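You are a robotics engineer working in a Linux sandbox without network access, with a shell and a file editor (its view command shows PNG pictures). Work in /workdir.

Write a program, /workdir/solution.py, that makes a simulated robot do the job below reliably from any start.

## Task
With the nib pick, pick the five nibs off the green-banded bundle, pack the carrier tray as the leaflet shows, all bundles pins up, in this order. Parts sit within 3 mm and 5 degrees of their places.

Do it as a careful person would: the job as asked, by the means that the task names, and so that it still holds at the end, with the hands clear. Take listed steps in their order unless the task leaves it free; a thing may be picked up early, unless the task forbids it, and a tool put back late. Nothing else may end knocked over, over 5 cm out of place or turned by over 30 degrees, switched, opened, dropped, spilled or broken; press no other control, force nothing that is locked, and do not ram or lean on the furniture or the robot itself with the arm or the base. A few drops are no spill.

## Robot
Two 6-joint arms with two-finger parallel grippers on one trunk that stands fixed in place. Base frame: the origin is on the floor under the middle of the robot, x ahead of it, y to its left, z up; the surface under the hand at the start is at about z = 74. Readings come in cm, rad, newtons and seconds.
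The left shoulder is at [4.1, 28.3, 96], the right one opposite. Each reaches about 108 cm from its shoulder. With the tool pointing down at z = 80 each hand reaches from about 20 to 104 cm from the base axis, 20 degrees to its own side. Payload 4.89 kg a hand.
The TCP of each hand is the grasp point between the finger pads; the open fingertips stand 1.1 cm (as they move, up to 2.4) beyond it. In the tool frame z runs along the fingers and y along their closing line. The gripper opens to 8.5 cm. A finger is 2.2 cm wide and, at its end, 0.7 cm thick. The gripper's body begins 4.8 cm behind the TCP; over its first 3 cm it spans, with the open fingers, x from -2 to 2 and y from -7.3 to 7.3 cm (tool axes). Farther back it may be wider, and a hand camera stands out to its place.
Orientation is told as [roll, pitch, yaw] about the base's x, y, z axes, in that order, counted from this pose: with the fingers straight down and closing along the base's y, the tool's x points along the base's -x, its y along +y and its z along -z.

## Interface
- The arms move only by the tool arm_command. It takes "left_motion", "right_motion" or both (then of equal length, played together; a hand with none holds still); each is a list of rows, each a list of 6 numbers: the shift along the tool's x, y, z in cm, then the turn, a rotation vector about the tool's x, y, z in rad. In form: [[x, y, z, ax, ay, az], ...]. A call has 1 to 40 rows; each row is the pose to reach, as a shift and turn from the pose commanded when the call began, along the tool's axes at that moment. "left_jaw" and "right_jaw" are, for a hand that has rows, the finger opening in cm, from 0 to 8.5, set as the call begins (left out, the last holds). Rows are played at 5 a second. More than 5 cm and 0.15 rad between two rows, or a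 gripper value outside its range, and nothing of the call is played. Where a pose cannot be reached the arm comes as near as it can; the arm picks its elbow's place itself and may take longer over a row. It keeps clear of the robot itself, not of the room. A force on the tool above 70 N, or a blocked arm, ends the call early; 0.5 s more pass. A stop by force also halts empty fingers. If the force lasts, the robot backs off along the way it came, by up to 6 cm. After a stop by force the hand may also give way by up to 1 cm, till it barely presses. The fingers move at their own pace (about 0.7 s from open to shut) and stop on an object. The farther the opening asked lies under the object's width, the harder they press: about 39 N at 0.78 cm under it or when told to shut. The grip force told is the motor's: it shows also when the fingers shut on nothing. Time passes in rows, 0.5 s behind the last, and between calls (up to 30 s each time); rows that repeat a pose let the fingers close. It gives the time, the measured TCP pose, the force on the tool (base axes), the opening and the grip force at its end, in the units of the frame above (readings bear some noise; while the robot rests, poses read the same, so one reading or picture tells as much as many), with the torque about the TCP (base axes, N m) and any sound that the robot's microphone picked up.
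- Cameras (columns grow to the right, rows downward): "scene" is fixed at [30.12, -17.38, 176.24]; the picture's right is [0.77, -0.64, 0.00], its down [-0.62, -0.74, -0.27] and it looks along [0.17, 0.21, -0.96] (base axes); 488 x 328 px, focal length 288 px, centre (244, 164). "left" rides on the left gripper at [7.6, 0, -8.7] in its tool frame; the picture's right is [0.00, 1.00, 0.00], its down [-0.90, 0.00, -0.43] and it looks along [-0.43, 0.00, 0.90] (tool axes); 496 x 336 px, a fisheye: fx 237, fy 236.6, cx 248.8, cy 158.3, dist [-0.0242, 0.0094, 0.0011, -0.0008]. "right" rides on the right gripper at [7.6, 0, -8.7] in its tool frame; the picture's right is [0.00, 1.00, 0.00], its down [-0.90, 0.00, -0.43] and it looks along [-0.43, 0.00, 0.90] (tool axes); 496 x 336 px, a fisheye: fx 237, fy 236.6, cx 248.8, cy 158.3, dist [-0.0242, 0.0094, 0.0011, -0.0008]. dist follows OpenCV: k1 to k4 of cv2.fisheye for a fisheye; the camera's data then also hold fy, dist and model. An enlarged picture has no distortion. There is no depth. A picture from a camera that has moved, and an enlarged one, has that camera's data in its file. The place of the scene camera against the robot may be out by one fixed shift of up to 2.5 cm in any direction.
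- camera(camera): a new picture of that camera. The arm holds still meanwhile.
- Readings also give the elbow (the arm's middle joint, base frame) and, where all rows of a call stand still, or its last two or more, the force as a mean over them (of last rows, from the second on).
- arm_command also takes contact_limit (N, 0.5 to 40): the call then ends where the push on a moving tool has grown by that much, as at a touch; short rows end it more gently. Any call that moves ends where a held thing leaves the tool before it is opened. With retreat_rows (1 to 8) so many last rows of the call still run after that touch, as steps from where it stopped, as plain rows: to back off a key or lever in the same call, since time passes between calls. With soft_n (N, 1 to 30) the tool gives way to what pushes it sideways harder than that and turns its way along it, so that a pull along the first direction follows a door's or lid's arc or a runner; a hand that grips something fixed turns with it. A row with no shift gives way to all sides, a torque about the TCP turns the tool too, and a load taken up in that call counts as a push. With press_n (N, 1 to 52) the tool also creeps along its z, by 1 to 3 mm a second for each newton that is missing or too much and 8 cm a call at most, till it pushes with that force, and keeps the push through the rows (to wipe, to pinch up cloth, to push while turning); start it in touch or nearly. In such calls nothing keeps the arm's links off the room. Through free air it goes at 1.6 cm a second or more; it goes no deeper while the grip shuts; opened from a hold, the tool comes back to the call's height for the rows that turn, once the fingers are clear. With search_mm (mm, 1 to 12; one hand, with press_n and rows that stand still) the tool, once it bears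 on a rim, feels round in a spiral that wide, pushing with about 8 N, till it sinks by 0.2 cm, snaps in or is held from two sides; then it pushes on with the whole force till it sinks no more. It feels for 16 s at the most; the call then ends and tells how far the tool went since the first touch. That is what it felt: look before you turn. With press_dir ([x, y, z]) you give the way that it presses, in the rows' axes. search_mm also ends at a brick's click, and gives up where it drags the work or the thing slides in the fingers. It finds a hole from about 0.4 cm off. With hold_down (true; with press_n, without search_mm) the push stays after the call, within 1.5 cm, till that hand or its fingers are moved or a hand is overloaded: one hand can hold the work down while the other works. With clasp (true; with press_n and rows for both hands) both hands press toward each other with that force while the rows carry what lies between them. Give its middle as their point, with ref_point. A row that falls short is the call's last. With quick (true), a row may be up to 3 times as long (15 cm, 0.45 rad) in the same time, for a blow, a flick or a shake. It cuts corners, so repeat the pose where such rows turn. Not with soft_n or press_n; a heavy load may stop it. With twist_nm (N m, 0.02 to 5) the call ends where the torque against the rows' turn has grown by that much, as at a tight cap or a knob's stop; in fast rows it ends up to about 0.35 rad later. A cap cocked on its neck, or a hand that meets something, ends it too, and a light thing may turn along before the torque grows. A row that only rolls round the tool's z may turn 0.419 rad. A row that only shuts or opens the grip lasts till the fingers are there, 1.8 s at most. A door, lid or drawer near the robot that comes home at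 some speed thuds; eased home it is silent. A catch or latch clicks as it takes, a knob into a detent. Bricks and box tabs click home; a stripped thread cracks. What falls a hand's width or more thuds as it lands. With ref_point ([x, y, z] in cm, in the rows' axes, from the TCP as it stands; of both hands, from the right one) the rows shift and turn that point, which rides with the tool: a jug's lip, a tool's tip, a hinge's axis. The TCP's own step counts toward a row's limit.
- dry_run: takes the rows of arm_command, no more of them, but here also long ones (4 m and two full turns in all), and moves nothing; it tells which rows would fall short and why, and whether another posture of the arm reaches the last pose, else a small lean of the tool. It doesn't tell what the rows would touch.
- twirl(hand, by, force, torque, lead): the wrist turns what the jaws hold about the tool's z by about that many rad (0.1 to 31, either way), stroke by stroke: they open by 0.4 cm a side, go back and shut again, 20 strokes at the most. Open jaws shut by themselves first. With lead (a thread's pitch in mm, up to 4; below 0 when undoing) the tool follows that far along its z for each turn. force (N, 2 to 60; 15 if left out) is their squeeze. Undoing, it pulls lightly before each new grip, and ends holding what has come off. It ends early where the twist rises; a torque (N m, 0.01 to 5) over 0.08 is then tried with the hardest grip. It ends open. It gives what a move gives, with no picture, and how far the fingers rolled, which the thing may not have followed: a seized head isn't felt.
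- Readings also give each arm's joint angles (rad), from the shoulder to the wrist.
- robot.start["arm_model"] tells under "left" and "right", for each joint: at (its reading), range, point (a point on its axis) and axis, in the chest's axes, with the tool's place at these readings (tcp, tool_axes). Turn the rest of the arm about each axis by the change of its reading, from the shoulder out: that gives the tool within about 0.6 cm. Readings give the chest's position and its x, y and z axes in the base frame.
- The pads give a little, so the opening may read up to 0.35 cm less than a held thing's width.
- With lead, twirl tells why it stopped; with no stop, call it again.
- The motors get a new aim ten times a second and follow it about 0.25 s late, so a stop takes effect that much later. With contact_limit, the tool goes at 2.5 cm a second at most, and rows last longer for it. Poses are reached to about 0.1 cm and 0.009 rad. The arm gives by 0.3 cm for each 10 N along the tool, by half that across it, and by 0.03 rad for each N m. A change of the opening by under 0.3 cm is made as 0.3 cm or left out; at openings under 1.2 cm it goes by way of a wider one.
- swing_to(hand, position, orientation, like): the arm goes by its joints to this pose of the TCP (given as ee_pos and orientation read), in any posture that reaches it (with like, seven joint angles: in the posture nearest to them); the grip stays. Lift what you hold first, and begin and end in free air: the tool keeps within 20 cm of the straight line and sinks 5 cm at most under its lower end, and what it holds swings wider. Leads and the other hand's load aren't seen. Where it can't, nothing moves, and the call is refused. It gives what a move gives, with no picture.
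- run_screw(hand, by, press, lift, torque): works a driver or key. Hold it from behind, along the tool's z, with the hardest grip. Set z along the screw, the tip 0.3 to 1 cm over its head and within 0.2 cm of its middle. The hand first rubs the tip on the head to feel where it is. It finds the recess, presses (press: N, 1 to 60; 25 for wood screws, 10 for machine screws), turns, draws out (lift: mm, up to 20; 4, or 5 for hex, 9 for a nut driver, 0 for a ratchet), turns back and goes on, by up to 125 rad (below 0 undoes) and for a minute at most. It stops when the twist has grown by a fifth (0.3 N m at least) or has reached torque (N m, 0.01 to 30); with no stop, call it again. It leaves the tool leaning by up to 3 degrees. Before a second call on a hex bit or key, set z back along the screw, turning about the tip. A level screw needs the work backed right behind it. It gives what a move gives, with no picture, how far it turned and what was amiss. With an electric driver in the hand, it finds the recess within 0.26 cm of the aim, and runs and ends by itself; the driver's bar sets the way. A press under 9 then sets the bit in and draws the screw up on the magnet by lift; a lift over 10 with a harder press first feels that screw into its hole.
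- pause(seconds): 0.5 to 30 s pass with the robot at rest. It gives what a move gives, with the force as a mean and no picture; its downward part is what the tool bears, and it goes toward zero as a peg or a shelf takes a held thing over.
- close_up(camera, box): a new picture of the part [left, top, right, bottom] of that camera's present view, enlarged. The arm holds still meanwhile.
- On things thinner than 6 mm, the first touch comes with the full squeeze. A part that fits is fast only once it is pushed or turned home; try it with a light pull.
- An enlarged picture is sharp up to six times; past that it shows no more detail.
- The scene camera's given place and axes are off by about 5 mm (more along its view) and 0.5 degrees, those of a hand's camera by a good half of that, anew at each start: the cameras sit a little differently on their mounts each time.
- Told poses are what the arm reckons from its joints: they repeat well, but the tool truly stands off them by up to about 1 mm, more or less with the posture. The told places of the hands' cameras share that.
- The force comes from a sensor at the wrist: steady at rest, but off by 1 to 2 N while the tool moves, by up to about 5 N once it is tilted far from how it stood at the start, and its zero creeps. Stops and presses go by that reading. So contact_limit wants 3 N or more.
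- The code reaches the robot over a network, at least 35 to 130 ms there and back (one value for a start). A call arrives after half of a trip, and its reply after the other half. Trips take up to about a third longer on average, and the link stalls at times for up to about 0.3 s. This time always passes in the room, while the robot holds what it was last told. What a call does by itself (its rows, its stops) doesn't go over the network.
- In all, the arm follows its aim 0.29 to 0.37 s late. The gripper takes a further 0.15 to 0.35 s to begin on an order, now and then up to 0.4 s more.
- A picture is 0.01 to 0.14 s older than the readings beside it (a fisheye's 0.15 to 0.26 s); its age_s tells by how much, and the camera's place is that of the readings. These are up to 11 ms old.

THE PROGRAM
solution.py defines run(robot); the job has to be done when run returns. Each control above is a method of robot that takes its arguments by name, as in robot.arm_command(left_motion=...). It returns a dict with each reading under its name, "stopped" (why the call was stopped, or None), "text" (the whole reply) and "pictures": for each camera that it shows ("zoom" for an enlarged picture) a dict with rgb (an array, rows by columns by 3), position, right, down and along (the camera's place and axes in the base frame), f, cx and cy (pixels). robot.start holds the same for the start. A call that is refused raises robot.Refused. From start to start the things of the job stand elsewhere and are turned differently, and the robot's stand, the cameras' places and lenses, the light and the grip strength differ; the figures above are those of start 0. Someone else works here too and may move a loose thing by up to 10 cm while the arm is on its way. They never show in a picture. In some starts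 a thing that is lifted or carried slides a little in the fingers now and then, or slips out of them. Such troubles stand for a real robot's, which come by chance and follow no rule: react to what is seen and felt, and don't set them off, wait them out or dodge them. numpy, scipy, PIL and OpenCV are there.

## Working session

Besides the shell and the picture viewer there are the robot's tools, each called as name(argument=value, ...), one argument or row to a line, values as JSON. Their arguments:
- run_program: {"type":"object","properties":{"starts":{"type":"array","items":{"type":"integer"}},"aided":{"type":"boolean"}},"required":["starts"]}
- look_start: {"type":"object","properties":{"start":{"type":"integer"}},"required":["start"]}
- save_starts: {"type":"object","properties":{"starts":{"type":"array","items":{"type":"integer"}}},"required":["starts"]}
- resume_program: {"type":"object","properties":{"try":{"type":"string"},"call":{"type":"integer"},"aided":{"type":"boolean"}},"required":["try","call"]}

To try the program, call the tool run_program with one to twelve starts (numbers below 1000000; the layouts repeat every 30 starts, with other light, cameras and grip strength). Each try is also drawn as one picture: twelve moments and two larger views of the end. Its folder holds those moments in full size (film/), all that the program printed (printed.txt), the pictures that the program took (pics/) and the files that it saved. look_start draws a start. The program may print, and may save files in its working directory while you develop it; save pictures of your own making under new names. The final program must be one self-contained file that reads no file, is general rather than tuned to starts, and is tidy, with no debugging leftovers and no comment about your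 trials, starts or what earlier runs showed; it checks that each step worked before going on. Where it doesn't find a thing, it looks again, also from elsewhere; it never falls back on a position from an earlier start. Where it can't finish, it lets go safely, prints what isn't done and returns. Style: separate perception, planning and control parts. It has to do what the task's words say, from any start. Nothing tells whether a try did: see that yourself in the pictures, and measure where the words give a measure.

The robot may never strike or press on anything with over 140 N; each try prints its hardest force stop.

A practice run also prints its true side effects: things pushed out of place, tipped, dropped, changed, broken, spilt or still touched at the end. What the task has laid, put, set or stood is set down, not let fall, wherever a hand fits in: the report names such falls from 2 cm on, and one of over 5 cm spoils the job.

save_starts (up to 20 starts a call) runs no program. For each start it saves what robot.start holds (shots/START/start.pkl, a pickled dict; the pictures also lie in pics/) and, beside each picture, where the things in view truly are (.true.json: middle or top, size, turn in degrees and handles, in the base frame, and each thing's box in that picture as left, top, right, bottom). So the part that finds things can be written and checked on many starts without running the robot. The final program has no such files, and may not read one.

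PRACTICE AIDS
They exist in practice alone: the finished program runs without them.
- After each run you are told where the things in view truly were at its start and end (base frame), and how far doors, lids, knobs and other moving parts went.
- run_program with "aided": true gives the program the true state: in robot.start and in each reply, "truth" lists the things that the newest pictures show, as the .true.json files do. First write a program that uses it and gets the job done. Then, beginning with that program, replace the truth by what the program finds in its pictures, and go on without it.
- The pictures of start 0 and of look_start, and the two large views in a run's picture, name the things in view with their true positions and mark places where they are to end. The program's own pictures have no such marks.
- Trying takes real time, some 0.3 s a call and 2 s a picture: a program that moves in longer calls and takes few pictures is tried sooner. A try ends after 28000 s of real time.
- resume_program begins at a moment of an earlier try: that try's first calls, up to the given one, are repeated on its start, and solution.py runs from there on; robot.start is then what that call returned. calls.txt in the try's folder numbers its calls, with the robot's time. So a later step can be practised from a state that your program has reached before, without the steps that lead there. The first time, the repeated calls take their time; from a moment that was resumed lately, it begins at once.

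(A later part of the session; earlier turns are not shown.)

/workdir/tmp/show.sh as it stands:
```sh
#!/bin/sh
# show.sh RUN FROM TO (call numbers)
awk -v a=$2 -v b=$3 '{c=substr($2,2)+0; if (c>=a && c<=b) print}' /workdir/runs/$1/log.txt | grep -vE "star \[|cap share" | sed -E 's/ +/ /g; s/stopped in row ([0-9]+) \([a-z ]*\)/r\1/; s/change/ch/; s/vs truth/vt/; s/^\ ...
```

```bash
cd /workdir && cat src/p_job.py
```

```text
# --------------------------------------------------- control: taking and putting

class Handler:
    """Takes things, carries them, and puts them down or into the tray."""

    def __init__(self, hands, bench, scout):
        self.hands, self.bench, self.scout = hands, bench, scout
        self.arms = {name: hand.arm for name, hand in hands.items()}

    def grasps_for(self, thing):
        if thing.kind in BUNDLES:
            return functools.partial(top_grasps, self.bench.one("tray")) if upright(thing.pose) else leaning_grasps
        if thing.kind == "divider":
            return edge_grasps if is_flat(thing) else functools.partial(divider_grasps, self.bench)
        return knob_grasps if thing.kind == "hood" else pick_grasps

    def can_take(self, hand, thing, grasps=None):
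        return bool(workable_grasps(hand.arm, self.bench, thing, grasps or self.grasps_for(thing)))

    def taker(self, thing, grasps=None):
        """The hand to take a thing with, or None where neither can."""
        first = self.scout.hand_for(thing.middle)
        return next((hand for hand in (first, first.partner) if self.can_take(hand, thing, grasps)), None)

    def approach(self, hand, thing, grasps):
        """Brings the open fingers before a thing and looks closely at it; gives the grasp."""
        for _ in range(3):
            options = workable_grasps(hand.arm, self.bench, thing, grasps)
            if not options:
                raise thing.missing(f"the {hand.name} hand has no way to grasp the {thing.kind}")
            planned, opening = options[0]
            log("take", thing.kind, thing.middle, planned.p, planned.R[:, 2], opening)
            hand.travel(hand.arm.within(backed(planned, STAND_OFF)), jaw=opening)
            self.scout.check(hand, thing)
            tool = nearest_grasp(grasps(thing.pose), planned)
            if tool and pose_distance(tool, planned) < 0.8:
                hand.move(hand.arm.within(backed(tool, STAND_OFF - 0.5)), rest=0)
                return tool
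        raise thing.missing(f"the {thing.kind} does not stay put")

    def take(self, thing, hand=None, grasps=None):
        """Grips a thing and lifts it; gives the hand that holds it."""
        hand = hand or self.taker(thing, grasps) or self.scout.hand_for(thing.middle)
        tool, flat = self.approach(hand, thing, grasps or self.grasps_for(thing)), is_flat(thing)
        if hand.lower(tool, 4) > 0.5 if flat else hand.creep(tool, 7):
            hand.move(hand.arm.within(backed(tool, STAND_OFF)), step=2.0, touching=True)
            raise thing.missing(f"the fingers met something on their way to the {thing.kind}")
        if flat:
            hand.move(hand.pose.shifted(UP * 0.14), touching=True)
        if apart(thing.middle, self.bench.one("tray").pose.p) > 9:
            thing.home = thing.pose
        hand.grip(thing)
        if flat:
            hand.shift(way_out(self.bench, thing) + UP * 0.1, step=0.2, rest=0, touching=True)
        hand.move(hand.aim.shifted(UP * (0.4 if thing.kind == "tray" else 2.5)), step=0.8, rest=0, touching=True)
        return hand

    def fetch(self, thing, place):
        """Takes a thing with a hand that also reaches a place, passing it on by way of the table if need be."""
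        hand = self.taker(thing)
        if hand and hand.arm.slack(place) < min(0, hand.partner.arm.slack(place)) - 1:
            hand = hand.partner
            if not self.can_take(hand, thing):
                self.bring_near(thing)
        return self.take(thing, hand)

    def bring_near(self, thing):
        """Moves a thing to a free place that both hands reach."""
        hand = self.take(thing, grasps=shifting_grasps if thing.kind in BUNDLES and lying(thing.pose) else None)
        self.put_down(hand, near=[self.bench.front + 12, self.bench.middle_line(), TABLE])

    def set_down(self, hand, pose):
        """Sets the load down at a pose on the bench."""
        thing, tool = hand.load, pose @ hand.held.inverse()
        hand.travel(hand.arm.within(tool.shifted(UP * 3)))
        height = hand.lower(tool, 15 if thing.kind == "divider" and not is_flat(thing) else 4)
        log("set down", thing.kind, pose.p, round(height, 2))
        if height > 1.5:
            hand.shift(UP * 3, touching=True)
            self.bench.add("obstacle", Pose([*pose.p[:2], TABLE]))
            raise Trouble(f"something is in the way of setting the {thing.kind} down")
        if hand.width == DIVIDER_HEIGHT:
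            hand.move(hand.pose.shifted(UP * 0.1), touching=True)
        hand.let_go()
        thing.pose = Pose([*thing.pose.p[:2], pose.p[2]], pose.R)

    def put_down(self, hand, near=None):
        """Frees a hand: the pick goes on its rest, anything else where there is room."""
        thing = hand.load
        if thing.kind == "tray":
            hand.lower(hand.aim.shifted(UP * (TABLE - thing.pose.p[2])), 4)
            hand.let_go()
            return self.bench.update(thing, Pose([*thing.pose.p[:2], TABLE], about_z(thing.pose.yaw)))
        if thing.kind == "pick":
            pose = self.bench.one("rest").pose.shifted(UP * PICK_REST)
        else:
            tray, goal = self.bench.one("tray").pose, next(self.tray_goals([thing]), None)
            keep_off = [tray.blend(goal, share).p for share in (0.5, 1.0)] if goal else []
            pose = free_place(hand.arm, self.bench, thing, hand.held, np.array(near or thing.middle), keep_off) or thing.home
        if pose is None:
            raise Trouble(f"there is no room to put the {thing.kind} down")
        self.set_down(hand, pose)

    def stand_up(self, thing, slots_up=True):
        """Stands a lying bundle on its caps, or a flat divider on an edge."""
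        if thing.kind in BUNDLES and not self.taker(thing):
            self.bring_near(thing)
        hand = self.take(thing)
        if thing.kind == "divider":
            if not 5.0 < abs(hand.held.p[0]) < 7.2:
                self.put_down(hand)
                self.take(thing, hand)
            hand = self.pass_divider(hand, slots_up)
        self.put_down(hand)

    def pass_divider(self, giver, slots_up):
        """Hands a divider that is held by its edges to the other hand, which takes it by its faces."""
        thing, taker = giver.load, giver.partner
        giving, taking = hand_over(self.arms, self.bench, giver.name, giver.held, slots_up)
        giver.travel(giving)
        taker.travel(backed(taking, 9), jaw=5.0)
        try:
            if taker.creep(taking, 7):
                raise Trouble("the fingers met something on their way to the divider")
            taker.grip(thing)
        except Trouble:
            taker.move(backed(taking, 9), step=2.0, touching=True)
            raise
        giver.let_go()
        giver.park()
        return taker

    def hover(self, hand, seat):
        """Brings the load over its seat, by what the hand's camera shows of both; gives the seat as it will be taken."""
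        thing, tray = hand.load, self.bench.one("tray")
        option = easiest_seat(hand.arm, self.bench, thing.kind, seat, hand.held)
        if option is None:
            raise Trouble(f"the {hand.name} hand cannot reach the place of the {thing.kind}")
        over = lambda: hand.arm.within(tray.pose @ option.shifted(UP * FITS[thing.kind].hover) @ hand.held.inverse())
        hand.travel(over())
        for _ in range(3):
            self.scout.check_load(hand)
            if thing.kind != "hood":
                self.scout.check(hand, tray)
            change = apart(hand.aim.p, over().p)
            hand.move(over(), step=1.0)
            if change < 0.5:
                break
        return option

    def seat(self, hand, seat):
        """Lowers the load into its seat in the tray, lets go, and looks how it sits."""
        thing, tray, fit = hand.load, self.bench.one("tray"), FITS[hand.load.kind]
        option = self.hover(hand, seat)
        tool = tray.pose @ option @ hand.held.inverse()
        height = hand.insert(tool, fit)
        log("lowered", thing.kind, round(height, 2))
        if height > fit.sunk:
            hand.move(hand.arm.within(tool.shifted(UP * max(fit.hover, height + 2))), step=1.0, touching=True)
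            raise Trouble(f"the {thing.kind} does not go into its place")
        hand.let_go(NARROW if thing.kind in BUNDLES else WIDE)
        thing.seat, thing.pose = option, tray.pose @ option
        if thing.kind == "hood":
            return self.press_home(hand, thing, tool.R)
        if thing.kind == "divider" and abs(height) > 0.25:
            self.press_home(hand, thing, tool.R)
        hand.move(hand.arm.within(hand.aim.shifted(UP * 3)), jaw=8.5)
        self.scout.check(hand, tray)
        self.scout.check(hand, thing)
        log("misfit", thing.kind, round(self.misfit(thing), 2))

    def press_home(self, hand, thing, axes):
        """Presses on a divider or the hood with shut fingers, and feels whether it is down."""
        top = thing.pose.p + UP * (KNOB_TOP if thing.kind == "hood" else DIVIDER_HEIGHT / 2)
        tool = Pose(top - axes @ [1.1 * np.sign(-axes[2, 0]) * (abs(axes[2, 0]) > 0.05), 0, fingertip(0.0)], axes)
        hand.move(hand.arm.within(tool.shifted(UP * 3)), jaw=0.0, rest=5)
        height = hand.lower(tool, 15)
        log("pressed", round(height, 2))
        hand.shift(UP * 5, step=2.0, touching=True)
        if abs(height + 0.1) > 0.45:
            raise thing.missing(f"the {thing.kind} does not sit at the height of its place")

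    def misfit(self, thing):
        return apart(thing.pose.p, self.bench.one("tray").pose(thing.seat.p))

    def tray_goals(self, without):
        """Where the tray may be slid to, if its places are not all in reach."""
        if tray_slack(self.arms, self.bench, self.bench.one("tray").pose) < -0.2:
            yield from tray_moves(self.arms, self.bench, without)

    def bring_tray(self):
        bench, tray = self.bench, self.bench.one("tray")
        for goal, hand in itertools.product(itertools.islice(self.tray_goals([]), 8), self.hands.values()):
            grasps = functools.partial(sliding_grasps, hand.arm, bench, goal)
            if workable_grasps(hand.arm, bench, tray, grasps):
                log("tray goal", goal.p, np.degrees(wrap(goal.yaw - tray.pose.yaw)))
                self.take(tray, hand, grasps)
                hand.move(goal.shifted(UP * 0.4) @ hand.held.inverse(), step=1.0, contact_limit=12, touching=True)
                self.put_down(hand)
                return self.scout.confirm(self.scout.look(tray.pose.p, hand=hand), tray)


# ---------------------------------------------------------- control: the nibs

class NibPicker:
    """Works at the cap end of the green bundle, which the other hand holds still."""

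    TRIES, PUSH, STROKE = 3, 3.5, 0.35

    def __init__(self, hand, scout):
        self.hand, self.scout = hand, scout

    def clear(self, cap):
        """Scrapes at the nibs till the pictures show none."""
        tries = np.zeros(len(NIBS), int)
        while True:
            cap, present = self.inspect(cap)
            if not len(present):
                return
            index = present[tries[present].argmin()]
            if tries[index] == self.TRIES:
                raise Trouble("a nib does not come off")
            self.scout.check_load(self.hand)
            self.scrape(cap(NIBS[index]), cap.R[:, 2], (-1) ** tries[index])
            tries[index] += 1

    def inspect(self, cap):
        """The cap's pose, and the numbers of the nibs that are still on it."""
        views = []
        for side in (-1, 1):
            self.hand.move(needle_at(cap.p + CAP_NORMAL * 2 + [3 * side, 0, -1.5], self.hand.held), step=2.0)
            views.append(self.hand.zoom(cap.p, 6.5))
        cap = find_cap(views, cap, 1.0)
        if cap is None:
            raise Trouble("the cap of the green bundle does not show")
        reliefs = np.array([np.mean([nib_relief(view, nib) for view in views]) for nib in cap(NIBS)])
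        log("cap", cap.p, "reliefs", reliefs)
        return cap, np.flatnonzero(reliefs > 2.5)

    def scrape(self, nib, normal, way):
        """Sets the needle firmly on the floor of the recess beside a nib, then draws it to and fro through the nib."""
        hand, across = self.hand, unit(np.cross(UP, normal)) * way
        frame = Pose(nib, np.column_stack([across, np.cross(normal, across), normal]))
        start, drift = np.array([-self.STROKE, 0.0]), np.zeros(2)
        at = lambda spot, out: needle_at(frame([*(spot - drift), out]), hand.held)
        hand.follow([at(start, 1.2), at(start, 0.4)], step=1.0, rest=4)
        resting = hand.partner.force
        for out in np.arange(0.15, -0.7, -0.08):
            hand.play([at(start, out)] * 3, touching=True)
            push = (resting - hand.partner.force) @ normal
            if push > self.PUSH:
                break
            if push < 1.0:
                drift += 0.6 * (frame.local(hand.pose(hand.held([NEEDLE, 0, 0])))[:2] - start)
        log("floor at", round(out, 2), round(push, 1), drift, frame.local(hand.pose(hand.held([NEEDLE, 0, 0]))))
        strokes = np.array([[1, 0], [1, 0.07], [-1, 0.07], [-1, -0.07], [1, -0.07]]) * [self.STROKE, 1]
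        hand.follow([at(spot, out) for spot in strokes], step=0.15, touching=True)
        hand.move(at(strokes[-1], 1.2), step=0.5, rest=0, touching=True)


# ----------------------------------------------------------- control: the job

class Job:
    """The steps of the task, each checked, and tried again where it failed."""

    ATTEMPTS = 10
    TOLERANCE = 0.24

    def __init__(self, robot):
        self.bench = Bench()
        self.hands = {name: Hand(robot, name, self.bench) for name in HANDS}
        for name, hand in self.hands.items():
            hand.partner = self.hands[OTHER[name]]
        self.scout = Scout(self.hands, self.bench)
        self.handler = Handler(self.hands, self.bench, self.scout)
        self.troubles = (Trouble, robot.Refused, ValueError)
        self.nibs_off = False

    def steps(self):
        return [("look over the bench", self.scout.survey), ("pick the nibs off the green bundle", self.pick_nibs),
                ("put the pick back", self.stow_pick), ("fit the dividers", self.pack_dividers),
                ("put the green bundle in the middle", self.pack_green), ("pack the eight other bundles", self.pack_bundles),
                ("fit the hood", self.fit_hood)]

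    def run(self):
        steps = self.steps()
        while steps and self.persist(*steps[0]):
            steps.pop(0)
        self.withdraw()
        print("Not done: " + "; ".join(name for name, _ in steps) if steps else "The job is done.")

    def persist(self, name, step):
        """Tries a step till it works; each new try begins with empty hands and everything found again."""
        log("STEP", name)
        failures, packed = 0, self.packed()
        while failures < self.ATTEMPTS:
            try:
                self.restore_order()
                step()
                return True
            except self.troubles as trouble:
                print(f"Could not yet {name}: {trouble}.")
                log_trace()
                failures = 1 if self.packed() > packed else failures + 1
                packed = max(packed, self.packed())
        return False

    def packed(self):
        return sum(bool(thing.seat) for thing in self.bench.things)

    def restore_order(self):
        lost = [thing for thing in self.bench.things if thing.lost]
        for hand in reversed(self.hands.values()):
            if hand.load:
                with contextlib.suppress(Trouble):
                    self.scout.find_lost()
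            if hand.load:
                self.handler.put_down(hand)
        self.scout.find_lost()
        for thing in lost:
            thing.seat = seat_under(self.bench.one("tray").pose, thing)

    def withdraw(self):
        """Frees both hands, in the last resort by lowering the load where it is, and takes them away."""
        def lower_here(hand):
            hand.lower(hand.aim.shifted(UP * (TABLE - hand.aim.p[2])), 5)
            hand.let_go()

        for hand in sorted(reversed(self.hands.values()), key=lambda hand: not hand.load):
            for action in (self.handler.put_down, self.handler.put_down, lower_here, Hand.park):
                with contextlib.suppress(*self.troubles):
                    if hand.load or action is Hand.park:
                        action(hand)

    def pick_nibs(self):
        left, right, handler = self.hands["left"], self.hands["right"], self.handler
        green, pick = self.bench.one("green bundle"), self.bench.one("pick")
        if self.nibs_off:
            return
        if not handler.can_take(left, green, leaning_grasps):
            handler.bring_near(green)
        handler.take(green, left, leaning_grasps)
        showing = showing_pose(self.bench, left.held) @ left.held.inverse()
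        left.travel(showing.shifted([0, 14, 0]))
        handler.take(pick, right)
        cap = showing @ left.held @ Pose(R=HALF_TURN)
        right.travel(needle_at(cap([0, 0, 6]), right.held))
        try:
            left.move(showing, step=2.0)
            NibPicker(right, self.scout).clear(cap)
            self.nibs_off = True
        finally:
            right.shift(CAP_NORMAL * 4, touching=True)
            left.shift([0, 14, 0], touching=True)
        self.scout.check_load(right)
        handler.put_down(right)
        self.scout.check(right, pick)
        handler.put_down(left)

    def stow_pick(self):
        pick, hand = self.bench.one("pick"), self.hands["right"]
        if np.linalg.norm(pick.pose.p - self.bench.one("rest").pose(UP * PICK_REST)) > 2.0:
            self.handler.take(pick, hand)
            self.handler.put_down(hand)
            self.scout.check(hand, pick)

    def free_places(self, kind, places):
        taken = [thing.seat.p for thing in self.bench.all(kind) if thing.seat]
        return [place for place in places if all(apart(place.p, other) > 1 for other in taken)]

    def pack_dividers(self):
        bench, handler, tray = self.bench, self.handler, self.bench.one("tray")
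        for thing in filter(is_flat, bench.loose("divider")):
            handler.stand_up(thing, slots_up=sum(upright(other.pose) for other in bench.all("divider")) < 2)
        while seats := self.free_places("divider", DIVIDER_SEATS):
            handler.bring_tray()
            place = tray.pose(seats[0].p)
            fitting = [thing for thing in bench.loose("divider") if upright(thing.pose) == upright(seats[0])]
            if not fitting:
                raise Trouble("no divider stands the right way up")
            thing = min(fitting, key=lambda thing: (apart(thing.middle, place) > 2, thing.middle[0]))
            handler.seat(handler.fetch(thing, place), seats[0])

    def pack_bundle(self, thing, cell):
        handler = self.handler
        if not upright(thing.pose):
            handler.stand_up(thing)
        handler.seat(handler.fetch(thing, self.bench.one("tray").pose(cell.p)), cell)
        self.centre(thing)

    def centre(self, thing):
        """Sets a packed bundle into its cell anew while it stands off the middle."""
        for _ in range(2):
            if self.handler.misfit(thing) > self.TOLERANCE:
                cell = Pose(thing.seat.p)
                self.handler.seat(self.handler.fetch(thing, thing.middle), cell)

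    def pack_green(self):
        for green in self.bench.loose("green bundle"):
            self.handler.bring_tray()
            self.pack_bundle(green, Pose(MIDDLE_CELL))

    def pack_bundles(self):
        bench, handler, tray = self.bench, self.handler, self.bench.one("tray")
        self.pack_green()
        while loose := bench.loose("bundle"):
            handler.bring_tray()
            loose.sort(key=lambda thing: (thing.middle[1] < bench.middle_line(), not upright(thing.pose)))
            ways = [(thing, None) for thing in loose] + [(thing, shifting_grasps) for thing in loose if lying(thing.pose)]
            thing = next((thing for thing, grasps in ways if handler.taker(thing, grasps)), loose[0])
            hand = self.scout.hand_for(thing.middle)
            advantage = lambda cell: hand.arm.slack(tray.pose(cell.p)) - hand.partner.arm.slack(tray.pose(cell.p))
            self.pack_bundle(thing, max(self.free_places("bundle", map(Pose, CELLS)), key=advantage))

    def inspect_tray(self, hand):
        """Makes sure that all nine bundles stand in their cells."""
        tray, packed = self.bench.one("tray"), self.bench.all(*BUNDLES)
        self.scout.confirm(self.scout.look(tray.pose.p + UP * 3, 24, hand=hand), tray)
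        view = hand.zoom(tray.pose.p + UP * CORE, 20)
        for thing in packed:
            self.scout.confirm(view, thing)
        for thing in packed:
            self.centre(thing)

    def fit_hood(self):
        handler, tray = self.handler, self.bench.one("tray")
        for hood in self.bench.loose("hood"):
            self.pack_bundles()
            self.inspect_tray(handler.taker(hood) or self.scout.hand_for(tray.pose.p))
            handler.seat(handler.fetch(hood, tray.pose.p), HOOD_SEAT)


def run(robot):
    Job(robot).run()
```

```bash
cd /workdir && tmp/show.sh 021_start51 380 440 220; ls runs/021_start51 | head -30; ls runs/021_start51/film
```

```text
[c381 v97] reply right r31: CONTACT [0.057 0.196 -0.584] [1.4 -0.1 -0.5] 4.04 []
[c381 v97] inserted -0.24
[c381 v97] lowered bundle -0.24
[c386 v98] refit tray 1.0
[c386 v98] seen tray [75.26 4.37 74.05] ch [0. 0.02 0.] [0. 0. 0.] vt [-0.04 0.07 -2.15] yaw 17.7/18.0 tilt 0.0/0
[c387 v99] seen bundle [71.76 -1.89 77.79] ch [-0.26 0.02 -0.05] [0. 0. -71.8] vt [-0.04 0.01 -0.01] yaw 42.9/-101.0 tilt 0.0/0
[c387 v99] misfit bundle 0.26
[c387 v99] take bundle [71.758 -1.89 77.35] [71.758 -1.89 80.93] [0. 0. -1.] 5.58
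[c389 v100] seen bundle [71.74 -1.88 77.79] ch [-0.02 0.01 0.] [0. 0. -0.] vt [-0.06 0.02 -0.01] yaw 42.9/-101.0 tilt 0.0/0
[c392 v100] gap 4.08
[c393 v100] reply right r4: the held thing left the tool; the commanded pose is now the measured one [0.01 -0.061 -0.06] [0.8 -0.5 -1.9] 0.0 []
[c393 v100] Could not yet pack the eight other bundles: the bundle slipped out of the right hand.
[c393 v100] at persist:2285 > pack_bundles:2399 > pack_bundle:2375 > centre:2382 > fetch:2051 > take:2041 > move:1728 > follow:1725 > play:1703 > feel_load:1712
[c395 v101] looked for bundle [71.692 -1.96 76.] 0.0 [[78.5, 10.7, 77.3], [73.8, 9.2, 77.3], [69.1, 7.7, 77.3], [80.0, 5.9, 77.3], [72.2, -1.9, 77.4], [48.6, -24.9, 77.2], [50.1, -34.7, 76.3], [56.5, -24.1, 76.3]]
[c395 v101] take bundle [48.614 -24.865 77.25] [48.614 -24.865 80.83] [0. 0. -1.] 5.58
[c397 v102] seen bundle [48.58 -24.88 77.69] ch [-0.03 -0.01 0.] [0. 0. -0.3] vt [-0.02 0.12 -0.01] yaw 6.5/79.0 tilt 0.0/0
[c400 v102] gap 4.08
[c403 v103] refit_held bundle 0.91
[c403 v103] seen bundle [76.79 -0.3 85.87] ch [-0.01 0.08 -0.12] [0. -0.2 -0.] vt [-0.11 0.2 -0.13] yaw 66.6/139.0 tilt 0.6/0
[c404 v104] refit tray 0.99
[c404 v104] seen tray [75.24 4.38 74.05] ch [-0.02 0.01 0.] [0. 0. -0.] vt [-0.06 0.08 -2.15] yaw 17.7/18.0 tilt 0.0/0
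[c406 v104] reply right r33: CONTACT [-0.032 -0.002 -0.601] [1.3 -0.1 -1.1] 4.08 []
[c406 v104] inserted -0.22
[c406 v104] lowered bundle -0.22
[c411 v105] refit tray 0.99
[c411 v105] seen tray [75.24 4.38 74.05] ch [-0.01 0. 0.] [0. 0. 0.] vt [-0.06 0.08 -2.15] yaw 17.7/18.0 tilt 0.0/0
[c412 v106] seen bundle [76.75 -0.4 77.79] ch [-0. -0.02 -0.05] [0. 0. -0.1] vt [-0.05 0.1 -0.01] yaw 66.3/139.0 tilt 0.0/0
[c412 v106] misfit bundle 0.02
[c412 v106] take bundle [50.093 -34.724 76.3] [50.368 -36.046 77.1] [-0.144 0.692 -0.707] 5.58
[c415 v107] refit bundle 0.94
[c415 v107] seen bundle [50.18 -35.22 76.3] ch [0. -0.07 0.] [-0. 0. 0.] vt [-0.02 -0.02 0.] yaw 0.0/-55.0 tilt 90.0/90
[c418 v107] gap 4.04
[c420 v107] reply right r6: the held thing left the tool; the commanded pose is now the measured one [-3.7 -1.386 -3.317] [1.8 0.2 -1.7] 0.04 []
[c420 v107] Could not yet pack the eight other bundles: the bundle slipped out of the right hand.
[c420 v107] at persist:2285 > pack_bundles:2399 > pack_bundle:2373 > stand_up:2100 > put_down:2088 > set_down:2061 > travel:1751 > fly:1738 > follow:1725 > play:1703 > feel_load:1712
[c422 v108] looked for bundle [50.048 -34.783 76.] 0.0 [[78.4, 10.7, 77.3], [73.8, 9.2, 77.3], [69.0, 7.7, 77.3], [80.0, 5.9, 77.3], [72.2, -1.9, 77.3], [76.8, -0.4, 77.4], [48.5, -31.9, 76.3], [56.5, -24.1, 76.3]]
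[c422 v108] take bundle [48.47 -31.865 76.3] [48.941 -33.13 77.65] [-0.247 0.663 -0.707] 4.8100000000000005
[c424 v109] refit bundle 0.94
[c424 v109] seen bundle [48.57 -32.33 76.3] ch [-0.06 -0.06 0.] [0.1 0. 0.] vt [0.07 -0.03 0.] yaw 0.0/-41.0 tilt 90.0/90
[c426 v109] reply right r13: CONTACT [0.026 0.035 -0.356] [1.7 0.1 0.1] 4.84 []
[c427 v109] Could not yet pack the eight other bundles: the fingers met something on their way to the bundle.
[c427 v109] at persist:2285 > pack_bundles:2399 > pack_bundle:2373 > stand_up:2094 > take:2033
[c429 v110] looked for bundle [48.413 -31.919 76.] 0.0 [[78.4, 10.7, 77.3], [73.8, 9.2, 77.3], [69.0, 7.7, 77.3], [80.0, 5.9, 77.3], [72.2, -1.9, 77.3], [76.8, -0.4, 77.4], [48.5, -31.8, 76.3], [56.5, -24.1, 76.3]]
[c429 v110] take bundle [48.461 -31.838 76.3] [48.929 -33.104 77.65] [-0.245 0.663 -0.707] 4.8100000000000005
[c431 v111] refit bundle 0.94
[c431 v111] seen bundle [48.56 -32.34 76.3] ch [-0.07 -0.09 0.] [0.2 0. 0.] vt [0.06 -0.04 0.] yaw 0.0/-41.0 tilt 90.0/90
[c433 v111] reply right r13: CONTACT [0.016 0.046 -0.352] [2.2 0.5 -0.3] 4.84 []
[c434 v111] Could not yet pack the eight other bundles: the fingers met something on their way to the bundle.
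[c434 v111] at persist:2285 > pack_bundles:2399 > pack_bundle:2373 > stand_up:2094 > take:2033
[c436 v112] looked for bundle [48.401 -31.929 76.] 0.0 [[78.4, 10.7, 77.3], [73.8, 9.2, 77.3], [69.0, 7.7, 77.3], [80.0, 5.9, 77.3], [72.2, -1.9, 77.3], [76.8, -0.4, 77.4], [48.5, -31.8, 76.3], [56.5, -24.1, 76.3]]
[c436 v112] take bundle [48.47 -31.843 76.3] [48.94 -33.109 77.65] [-0.246 0.663 -0.707] 4.8100000000000005
[c438 v113] refit bundle 0.95
[c438 v113] seen bundle [48.57 -32.33 76.3] ch [-0.06 -0.08 0.] [0.1 0. 0.] vt [0.07 -0.03 0.] yaw 0.0/-41.0 tilt 90.0/90
[c440 v113] reply right r13: CONTACT [-0.025 -0.004 -0.407] [2.5 0.2 0.2] 4.84 []
calls.txt
film
film.png
log.txt
pics
printed.txt
solution.py
states.pkl
v001.pkl
v002.pkl
v003.pkl
v004.pkl
v005.pkl
v006.pkl
v007.pkl
v008.pkl
v009.pkl
v010.pkl
v011.pkl
v012.pkl
v013.pkl
v014.pkl
v015.pkl
v016.pkl
v017.pkl
v018.pkl
v019.pkl
v020.pkl
v021.pkl
v022.pkl
00_0s.png
01_46s.png
02_76s.png
03_124s.png
04_185s.png
05_235s.png
06_326s.png
07_408s.png
08_570s.png
09_795s.png
10_884s.png
11_1006s.png
```

```bash
cd /workdir && cat src/k_plan.py
```

```text
# ---------------------------------------------------------- planning: grasps
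# A grasp generator gives (cost, tool pose) for a thing's pose.

WIDTH = {"bundle": 4.03, "green bundle": 4.03, "divider": 0.3, "pick": 1.04, "hood": 2.5, "tray": 1.04}
WIDE, NARROW = 1.55, 0.78  # by how much the fingers open beyond a thing's width
TOP_GRIP = 6.53
STAND_OFF = 6.0


def is_flat(thing):
    return thing.kind == "divider" and lying(thing.pose)


def grip_width(thing, tool):
    """How wide a thing is between the fingers."""
    if abs(tool.R[:, 1] @ thing.pose.R[:, 2]) > 0.7:
        return DIVIDER_HEIGHT if thing.kind == "divider" else PINS
    return WIDTH[thing.kind]


def span(thing, tool):
    """How far the fingers must be apart to pass over a thing that may stand askew between them."""
    if thing.kind == "divider" and not lying(thing.pose):
        return DIVIDER_THICK + 2 * abs(tool.local(crest_of(thing.pose).p)[1])
    return grip_width(thing, tool)


def top_grasps(tray, pose):
    """Straight down on a standing bundle; the tray's diagonals are among the directions."""
    for yaw in wrap(tray.pose.yaw + np.radians(np.arange(0, 180, 15)), np.pi):
        yield abs(yaw) / 3, Pose(pose.p + UP * TOP_GRIP, tool_axes(yaw))


def leaning_grasps(pose):
    """On a bundle's pin half, leaning toward the pins, so that it can be stood up or laid down."""
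    axis = pose.R[:, 2]
    backs = [heading(a) for a in np.radians(np.arange(0, 360, 30))] if upright(pose) else [UP]
    spots = ((4.3, 0.8), (3.6, 0.8), (4.3, 1.35))
    for back, lean, (along, out), camera in itertools.product(backs, np.radians([45, 37, 53, 29]), spots, (-1, 1)):
        z = -(axis * np.sin(lean) + back * np.cos(lean))
        y = camera * np.cross(axis, back)
        axes = np.column_stack([np.cross(y, z), y, z])
        yield abs(lean - np.pi / 4) * 2 - along / 2 + out - axes[2, 0] / 4, Pose(pose.p + axis * along + back * out, axes)


def shifting_grasps(pose):
    """Straight down on a lying bundle that is hemmed in: across it anywhere along its length, or end to end."""
    ways = [(along, 0.0, WIDTH["bundle"]) for along in (3.0, 1.8, 4.2, 0.8, 5.2, 0.0)] + [(PINS / 2, np.pi / 2, PINS)]
    for (along, swing, width), depth, flip in itertools.product(ways, (1.0, 0.5), (0, np.pi)):
        tips = Pose(pose(UP * along) - UP * depth, tool_axes(bearing(pose.R[:, 2]) + swing + flip))
        yield abs(along - 3) / 3 + swing / 3 - depth, tips @ Pose(-UP * fingertip(width))


def pick_grasps(pose):
    """Leaning back from the needle, so that the hand's camera looks along the pick."""
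    axes = tool_axes(pose.yaw + np.pi, -np.pi / 4)
    yield 0.0, Pose(pose.p - pose.R[:, 0] + UP * max(1.3, TABLE + 2.62 - pose.p[2]), axes)


def divider_grasps(bench, pose):
    """On the faces of a standing divider; a far one is leant toward the robot or taken off its middle."""
    crest, racked = crest_of(pose), bench.floor(pose.p) > TABLE
    tilts = (0, 0.04, -0.04, 0.08, -0.08) if racked else (0, 0.08, -0.08, 0.16, -0.16, 0.25, -0.25, 0.35, -0.35)
    for yaw, tilt, pitch in itertools.product((0, np.pi), tilts, (0, 0.2, -0.2)):
        pivot, depth = (DIVIDER_HEIGHT, 1.8) if racked else (0.75, 1.5)
        tips = crest @ Pose(-UP * pivot, turn([tilt, 0, 0])) @ Pose(UP * (pivot - depth), tool_axes(yaw, pitch))
        yield 6 * abs(tilt) + 3 * abs(pitch), tips @ Pose(-UP * fingertip(0.3))


def edge_grasps(pose):
    """Across a flat divider, near an end, so that the other hand can take its middle."""
    for along, end, yaw in itertools.product((6.3, 5.5, 7.0, 7.4, 7.7, 7.9, 4.0, 0.0), (-1, 1), (0, np.pi)):
        tips = Pose(pose.p - UP * 0.02, about_z(pose.yaw)) @ Pose([end * along, 0, 0], tool_axes(yaw))
        yield abs(along - 6.3), tips @ Pose(-UP * fingertip(DIVIDER_HEIGHT))


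def knob_grasps(pose):
    """On the hood's knob, square to its sides; pitched where that helps to reach it."""
    for quarter, pitch in itertools.product(range(4), (0, 0.2, 0.35, 0.5, 0.65)):
        tips = pose @ Pose(UP * (HOOD_ROOF + 0.2 + 1.1 * np.sin(pitch)), tool_axes(quarter * np.pi / 2, pitch))
        yield 2 * pitch + abs(wrap(pose.yaw + quarter * np.pi / 2)) / 5, tips @ Pose(-UP * fingertip(2.5))


def wall_grasps(pose):
    """On a wall of the tray, over its flange."""
    for quarter, along, yaw, pitch in itertools.product(range(4), (0, -5, 5), (0, np.pi), (0, 0.25, 0.5)):
        tips = pose @ Pose(R=about_z(quarter * np.pi / 2)) @ Pose([along, 7.87, 2.2], tool_axes(yaw, pitch))
        yield pitch + abs(along) / 15, tips @ Pose(-UP * fingertip(1.0))


def backed(tool, distance):
    """The tool drawn back along its fingers."""
    return tool @ Pose(-UP * distance)


def workable_grasps(arm, bench, thing, grasps):
    """The grasps that an arm can reach and that leave room for the fingers, each with its opening, the best first."""
    rated = []
    for cost, tool in grasps(thing.pose):
        ease = min(arm.ease(tool), arm.ease(backed(tool, 2.5)))
        if ease < 0.02 or arm.ease(arm.within(backed(tool, STAND_OFF))) < 0:
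            continue
        for narrower, opening in enumerate(span(thing, tool) + np.array([WIDE, NARROW])):
            room = min(bench.clearance(backed(tool, d), opening, [thing]) + d / 5 for d in (0, 1, 2.5, STAND_OFF))
            if room > 0.05:
                rated.append((cost + 0.1 / (room + 0.05) + 0.05 / ease + 0.2 * narrower, tool, opening))
    return [grasp[1:] for grasp in sorted(rated, key=lambda grasp: grasp[0])]


def centred(kind, held):
    """A thing's pose in the tool frame once the closing fingers have lined it up."""
    if kind == "tray" or kind in BUNDLES and abs(held.R[1, 2]) > 0.7:
        return held
    for axis in {"divider": np.argsort(np.abs(held.R[1]))[:2], "pick": (0,)}.get(kind, (2,)):
        line = held.R[:, axis]
        held = Pose(held.p, turn(np.cross(line, unit(line * [1, 0, 1]))) @ held.R)
    return Pose(held.p * [1, 0, 1], held.R)


def way_out(bench, thing):
    """A small sideways shift that lets a flat divider rise past what overhangs it."""
    points = thing.pose(thing.cloud()) + np.outer(np.arange(0.1, 2.6, 0.4), UP)[:, None]
    room = lambda shift: min(bench.distances(points + shift, [thing]).min(), 0.3) - np.linalg.norm(shift) / 10
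    return max((thing.pose.R[:, 2] * [1, 1, 0] * aside for aside in np.arange(-0.6, 0.61, 0.1)), key=room)


def nearest_grasp(grasps, former):
    return min((tool for _, tool in grasps), key=lambda tool: pose_distance(tool, former), default=None)


# ---------------------------------------------------------- planning: places

CELLS = [np.array([i, j, 0.0]) * CELL + UP * TRAY_FLOOR for i in (-1, 0, 1) for j in (-1, 0, 1) if i or j]
MIDDLE_CELL = UP * TRAY_FLOOR
HOOD_SEAT = Pose(UP * TRAY_LEDGE)

# Two dividers with the slots up, then two across them with the slots down.
DIVIDER_SEATS = [Pose(R=about_z(layer * np.pi / 2)) @ Pose([0, side * SLOT, TRAY_FLOOR + DIVIDER_HEIGHT / 2], way_up)
                 for layer, way_up in enumerate((np.eye(3), HALF_TURN)) for side in (-1, 1)]

# Heights over the seat: to hover at, of its mouth, and under which a thing is in; then the step
# of a sideways search for the mouth, and the push in N that tells of a stop.
Fit = collections.namedtuple("Fit", "hover mouth sunk play push")
FITS = {"bundle": Fit(8.2, 3.8, 1.5, 0.25, 4), "divider": Fit(5.6, 3.95, 1.2, 0.13, 6), "hood": Fit(5.4, 1.12, 0.85, 0.2, 5)}
FITS["green bundle"] = FITS["bundle"]


def seat_under(tray, thing):
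    """The seat that a thing is seen to be in, or None."""
    seats = {"bundle": map(Pose, CELLS), "green bundle": [Pose(MIDDLE_CELL)], "divider": DIVIDER_SEATS, "hood": [HOOD_SEAT]}
    pose = tray.inverse() @ thing.pose
    return next((seat for seat in seats.get(thing.kind, []) if np.linalg.norm(pose.p - seat.p) < 0.8 and pose.R[:, 2] @ seat.R[:, 2] > 0.9), None)


def equivalent_seats(kind, seat, held):
    """The poses in the tray that are as good as `seat`, for a thing held at `held` in the tool frame."""
    if kind in BUNDLES:
        facing = bearing(held.R.T @ [-1.0, 0, 0])
        return [Pose(seat.p, about_z(np.pi / 4 + k * np.pi / 2 - facing)) for k in range(4)]
    count = 4 if kind == "hood" else 2
    return [seat @ Pose(R=about_z(k * 2 * np.pi / count)) for k in range(count)]


def easiest_seat(arm, bench, kind, seat, held):
    """The equivalent seat that the arm serves best, or None."""
    tray, rated = bench.one("tray").pose, []
    for option in equivalent_seats(kind, seat, held):
        tool = tray @ option @ held.inverse()
        ease = min(arm.ease(tool), arm.ease(tool.shifted(UP * 7)))
        if ease > 0.02 and bench.before_backdrop(tool(gripper_cloud(4.0))).min() > 0.5:
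            rated.append((abs(wrap(bearing(-tool.R[:, 0]) - bearing(tool.p - arm.points[0]))) + 0.1 / ease, option))
    return min(rated, key=lambda pair: pair[0])[1] if rated else None


def tray_slack(arms, bench, tray):
    """By how much the places in a tray lie within reach and before the backdrop."""
    cells = tray(CELLS)
    left, right = (arms[name].slack(cells) for name in HANDS)
    order = np.argsort(right - left)
    dividers = arms["left"].slack(tray([seat.p for seat in DIVIDER_SEATS]))
    return min(left[order[:4]].min(), right[order[4:]].min(), dividers.min(), bench.before_backdrop(cells).min() - 2.5)


def tray_moves(arms, bench, without):
    """Poses with everything in reach that the tray can be slid to, the nearest first."""
    tray = bench.one("tray")
    rim = np.vstack([filled(box(8.4, 0, z, z, y=8.4), 1.0) @ about_z(k * np.pi / 2).T for k in range(4) for z in (0.2, 2.0, 3.2)])
    room = lambda pose: bench.distances(pose(rim), [tray] + without).min()
    steps = itertools.product(np.arange(-30, 9, 1.0), np.arange(-18, 18.1, 1.5), np.radians([0, -15, 15, -28, 28]))
    steps = sorted(steps, key=lambda step: np.hypot(*step[:2]) + 12 * abs(step[2]))
    least = min(room(tray.pose) - 0.1, 0.5)
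    for margin, (dx, dy, dyaw) in itertools.product((0.8, 0.1), steps):
        goal = Pose(tray.pose.p + [dx, dy, 0], about_z(dyaw) @ tray.pose.R)
        if tray_slack(arms, bench, goal) > margin and goal(rim)[:, 0].min() > bench.front and room(goal) > margin + 0.4:
            if all(room(tray.pose.blend(goal, share)) > least for share in np.arange(0.1, 1, 0.1)):
                yield goal


def sliding_grasps(arm, bench, goal, pose):
    """The grasps on the tray's wall that also serve where it is slid to."""
    for (cost, tool), (_, there) in zip(wall_grasps(pose), wall_grasps(goal)):
        if arm.ease(there) > 0.1 and bench.clearance(there, WIDTH["tray"] + WIDE, [bench.one("tray")]) > 0.3:
            yield cost, tool


def free_spots(arm, bench, near, without, radius):
    """Places in a bin or on the table with `radius` cm of room round them, the nearest first."""
    grid = np.moveaxis(np.mgrid[-24:24.1:1.5, -30:30.1:1.5], 0, -1).reshape(-1, 2)
    spots = np.column_stack([near[:2] + grid, np.full(len(grid), TABLE)])
    spots = spots[(spots[:, 0] > bench.front + radius + 1) & (arm.slack(spots) > 3)]
    ys = [thing.pose.p[1] for thing in bench.all("bin")]
    spots = spots[(spots[:, 1] > min(ys) - 10) & (spots[:, 1] < max(ys) + 10)]
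    spots[:, 2] = [bench.floor(spot) for spot in spots]
    blocks = [block for thing in bench.things if thing not in without for block in thing.blocks()]
    room = np.min([block.distances(spots + UP * z) for block in blocks for z in (0.3, 2.0)] + [bench.before_backdrop(spots) - 4], axis=0)
    cost = np.linalg.norm((spots - near)[:, :2], axis=1) / 6 - np.minimum(room, radius + 2)
    return [spots[i] for i in np.argsort(cost) if room[i] > radius]


def resting_pose(thing, held):
    """How a held thing can rest on a level floor at the origin, turned so that the side to take it from looks along x."""
    base = Pose()
    if thing.kind in BUNDLES and abs(held.R[2, 2]) < 0.3:
        return Pose([-BAND, 0, 2.0], about_z(-bearing(TOOL_DOWN @ held.R[:, 2])) @ TOOL_DOWN @ held.R)
    if thing.kind == "divider":
        upward = int(np.abs(held.R[2]).argmax())
        side = -np.sign(held.R[2, upward])
        base = Pose(UP * thing.shape[0].half[upward], turn([side * np.pi / 2 if upward == 1 else (side < 0) * np.pi, 0, 0]))
    return Pose(R=about_z(-bearing(base.R @ held.R.T @ [-0.3, 0, -1]))) @ base


def free_place(arm, bench, thing, held, near, keep_off):
    """A pose in which a held thing can be put down with room to take it again, or None."""
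    base, width = resting_pose(thing, held), grip_width(thing, thing.pose @ held.inverse())
    body, room = base(thing.cloud()), 2.2 if lying(base) else 0.7
    for spot in free_spots(arm, bench, near, [thing], 9.0 if thing.kind == "hood" else 3.0)[:150]:
        if any(apart(spot, point) < 15.5 for point in keep_off) or (spot[2] > TABLE and thing.kind not in BUNDLES):
            continue
        for yaw in np.radians(sorted(range(0, 360, 30), key=lambda degrees: abs(degrees - 180))):
            place = Pose(spot, about_z(yaw))
            tool = place @ base @ held.inverse()
            if (bench.distances(place(body), [thing]).min() > room and place(body)[:, 0].min() > bench.front
                    and min(arm.ease(tool), arm.ease(tool.shifted(UP * 9))) > 0.2
                    and bench.clearance(tool.shifted(UP * 0.6 * (width == DIVIDER_HEIGHT)), width + WIDE, [thing]) > 0.55):
                return place @ base
    return None


def hand_over(arms, bench, giver, held, slots_up):
    """Tool poses for the hand that holds a divider by its edges, and for the other, which takes it by its faces."""
    slant = np.array([0, SIDE[giver], 1]) / np.sqrt(2)
    face, slots = slant * -np.sign(held.R[2, 1]), slant * [1, -1, 1] * (1 if slots_up else -1)
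    options = []
    for swing, yaw in itertools.product((0, 0.3, -0.3), (0, np.pi)):
        divider = Pose([bench.front + 14, bench.middle_line(), bench.top() + 5],
                       about_z(swing) @ np.column_stack([np.cross(face, slots), face, slots]))
        giving, crest = divider @ held.inverse(), divider @ Pose(R=np.eye(3) if slots_up else HALF_TURN)
        taking = crest @ Pose([-0.8 * np.sign(crest.local(giving.p)[0]), 0, 0.1 + fingertip(0.3)], tool_axes(yaw))
        options.append((min(arms[giver].ease(giving), arms[OTHER[giver]].ease(taking), 0.5) - abs(swing) / 10, giving, taking))
    return max(options, key=lambda option: option[0])[1:]


# The green bundle is held with its cap toward the right hand, whose needle comes up at it from the side.

CAP_NORMAL = np.array([0.0, -0.966, 0.259])
PICKING_AXES = tool_axes(-np.pi / 2, -np.pi / 3)


def showing_pose(bench, held):
    """The pose in which the held green bundle shows its cap, over the free strip between the bins."""
    back = np.cross(CAP_NORMAL, [1.0, 0, 0])
    frame = Pose([bench.front + 11, bench.middle_line() + 3, bench.top() + 6.5],
                 np.column_stack([back, np.cross(back, CAP_NORMAL), -CAP_NORMAL]))
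    return frame @ Pose(R=about_z(-bearing(held.R.T @ -UP)))


def needle_at(point, held):
    """The tool pose that puts the held pick's needle at a point."""
    return Pose(point - PICKING_AXES @ held([NEEDLE, 0, 0]), PICKING_AXES)


def vantage(arm, bench, target, distance, yaw=0.0, pitch=-0.15, lean=0.0, roll=0.0):
    """A tool pose from which the hand's camera sees a point from about that distance, or None."""
    outward = bearing(np.asarray(target) - arm.points[0])
    for extra in np.arange(0, 0.9, 0.1):
        axes = turn(heading(outward + np.pi / 2) * -extra) @ turn(heading(yaw) * lean) @ tool_axes(yaw, pitch) @ about_z(roll)
        for reach in np.arange(distance, distance + 16, 2.0):
            tool = Pose(np.asarray(target) - axes @ (CAMERA_AT + reach * (CAMERA_AXIS + [0.11, 0, 0.05])), axes)
            points = tool(gripper_cloud(8.5))
            if points[:, 2].min() > bench.top() + 5 and bench.before_backdrop(points).min() > 2:
                break
        if arm.ease(tool) > 0.1 and bench.before_backdrop(points).min() > 2:
            return tool
    return None


def sweep(arm, start, joints, goal, spacing):
    """Poses along a straight way to `goal`, turning the way that the joints allow."""
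    there = arm.posture(goal)
    if there is None:
        raise Trouble(f"a hand cannot reach {goal.p.round()}")
    first, last = (turn_vector(pose.R @ arm.chain(q)[0].R.T) for pose, q in ((start, joints), (goal, there)))
    count = 1 + int(max(np.linalg.norm(goal.p - start.p) / spacing, np.abs(there - joints).max() / 0.11))
    return [Pose(start.p + (goal.p - start.p) * share,
                 turn(first * (1 - share) + last * share) @ arm.chain(joints + (there - joints) * share)[0].R)
            for share in np.linspace(0, 1, count + 1)]


def way_over(arm, bench, start, joints, goal, cloud):
    """Poses that lead to `goal` with gripper and load (`cloud`) above everything and before the backdrop."""
    poses = sweep(arm, start, joints, goal, 4.0)
    lifts = np.array([max(0.0, bench.top() + 1.2 - pose(cloud)[:, 2].min()) for pose in poses])
    lifts[1:-1] = ndimage.maximum_filter1d(lifts, 3)[1:-1]
    way = []
    for index, (pose, lift) in enumerate(zip(poses, lifts)):
        pose = pose.shifted(UP * lift)
        if 0 < index < len(poses) - 1:
            pose = pose.shifted([np.clip(bench.before_backdrop(pose(cloud)).min() - 1.5, -10, 0), 0, 0])
        way.append(arm.within(pose) if lift or 0 < index < len(poses) - 1 else pose)
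    return way + [goal]
```

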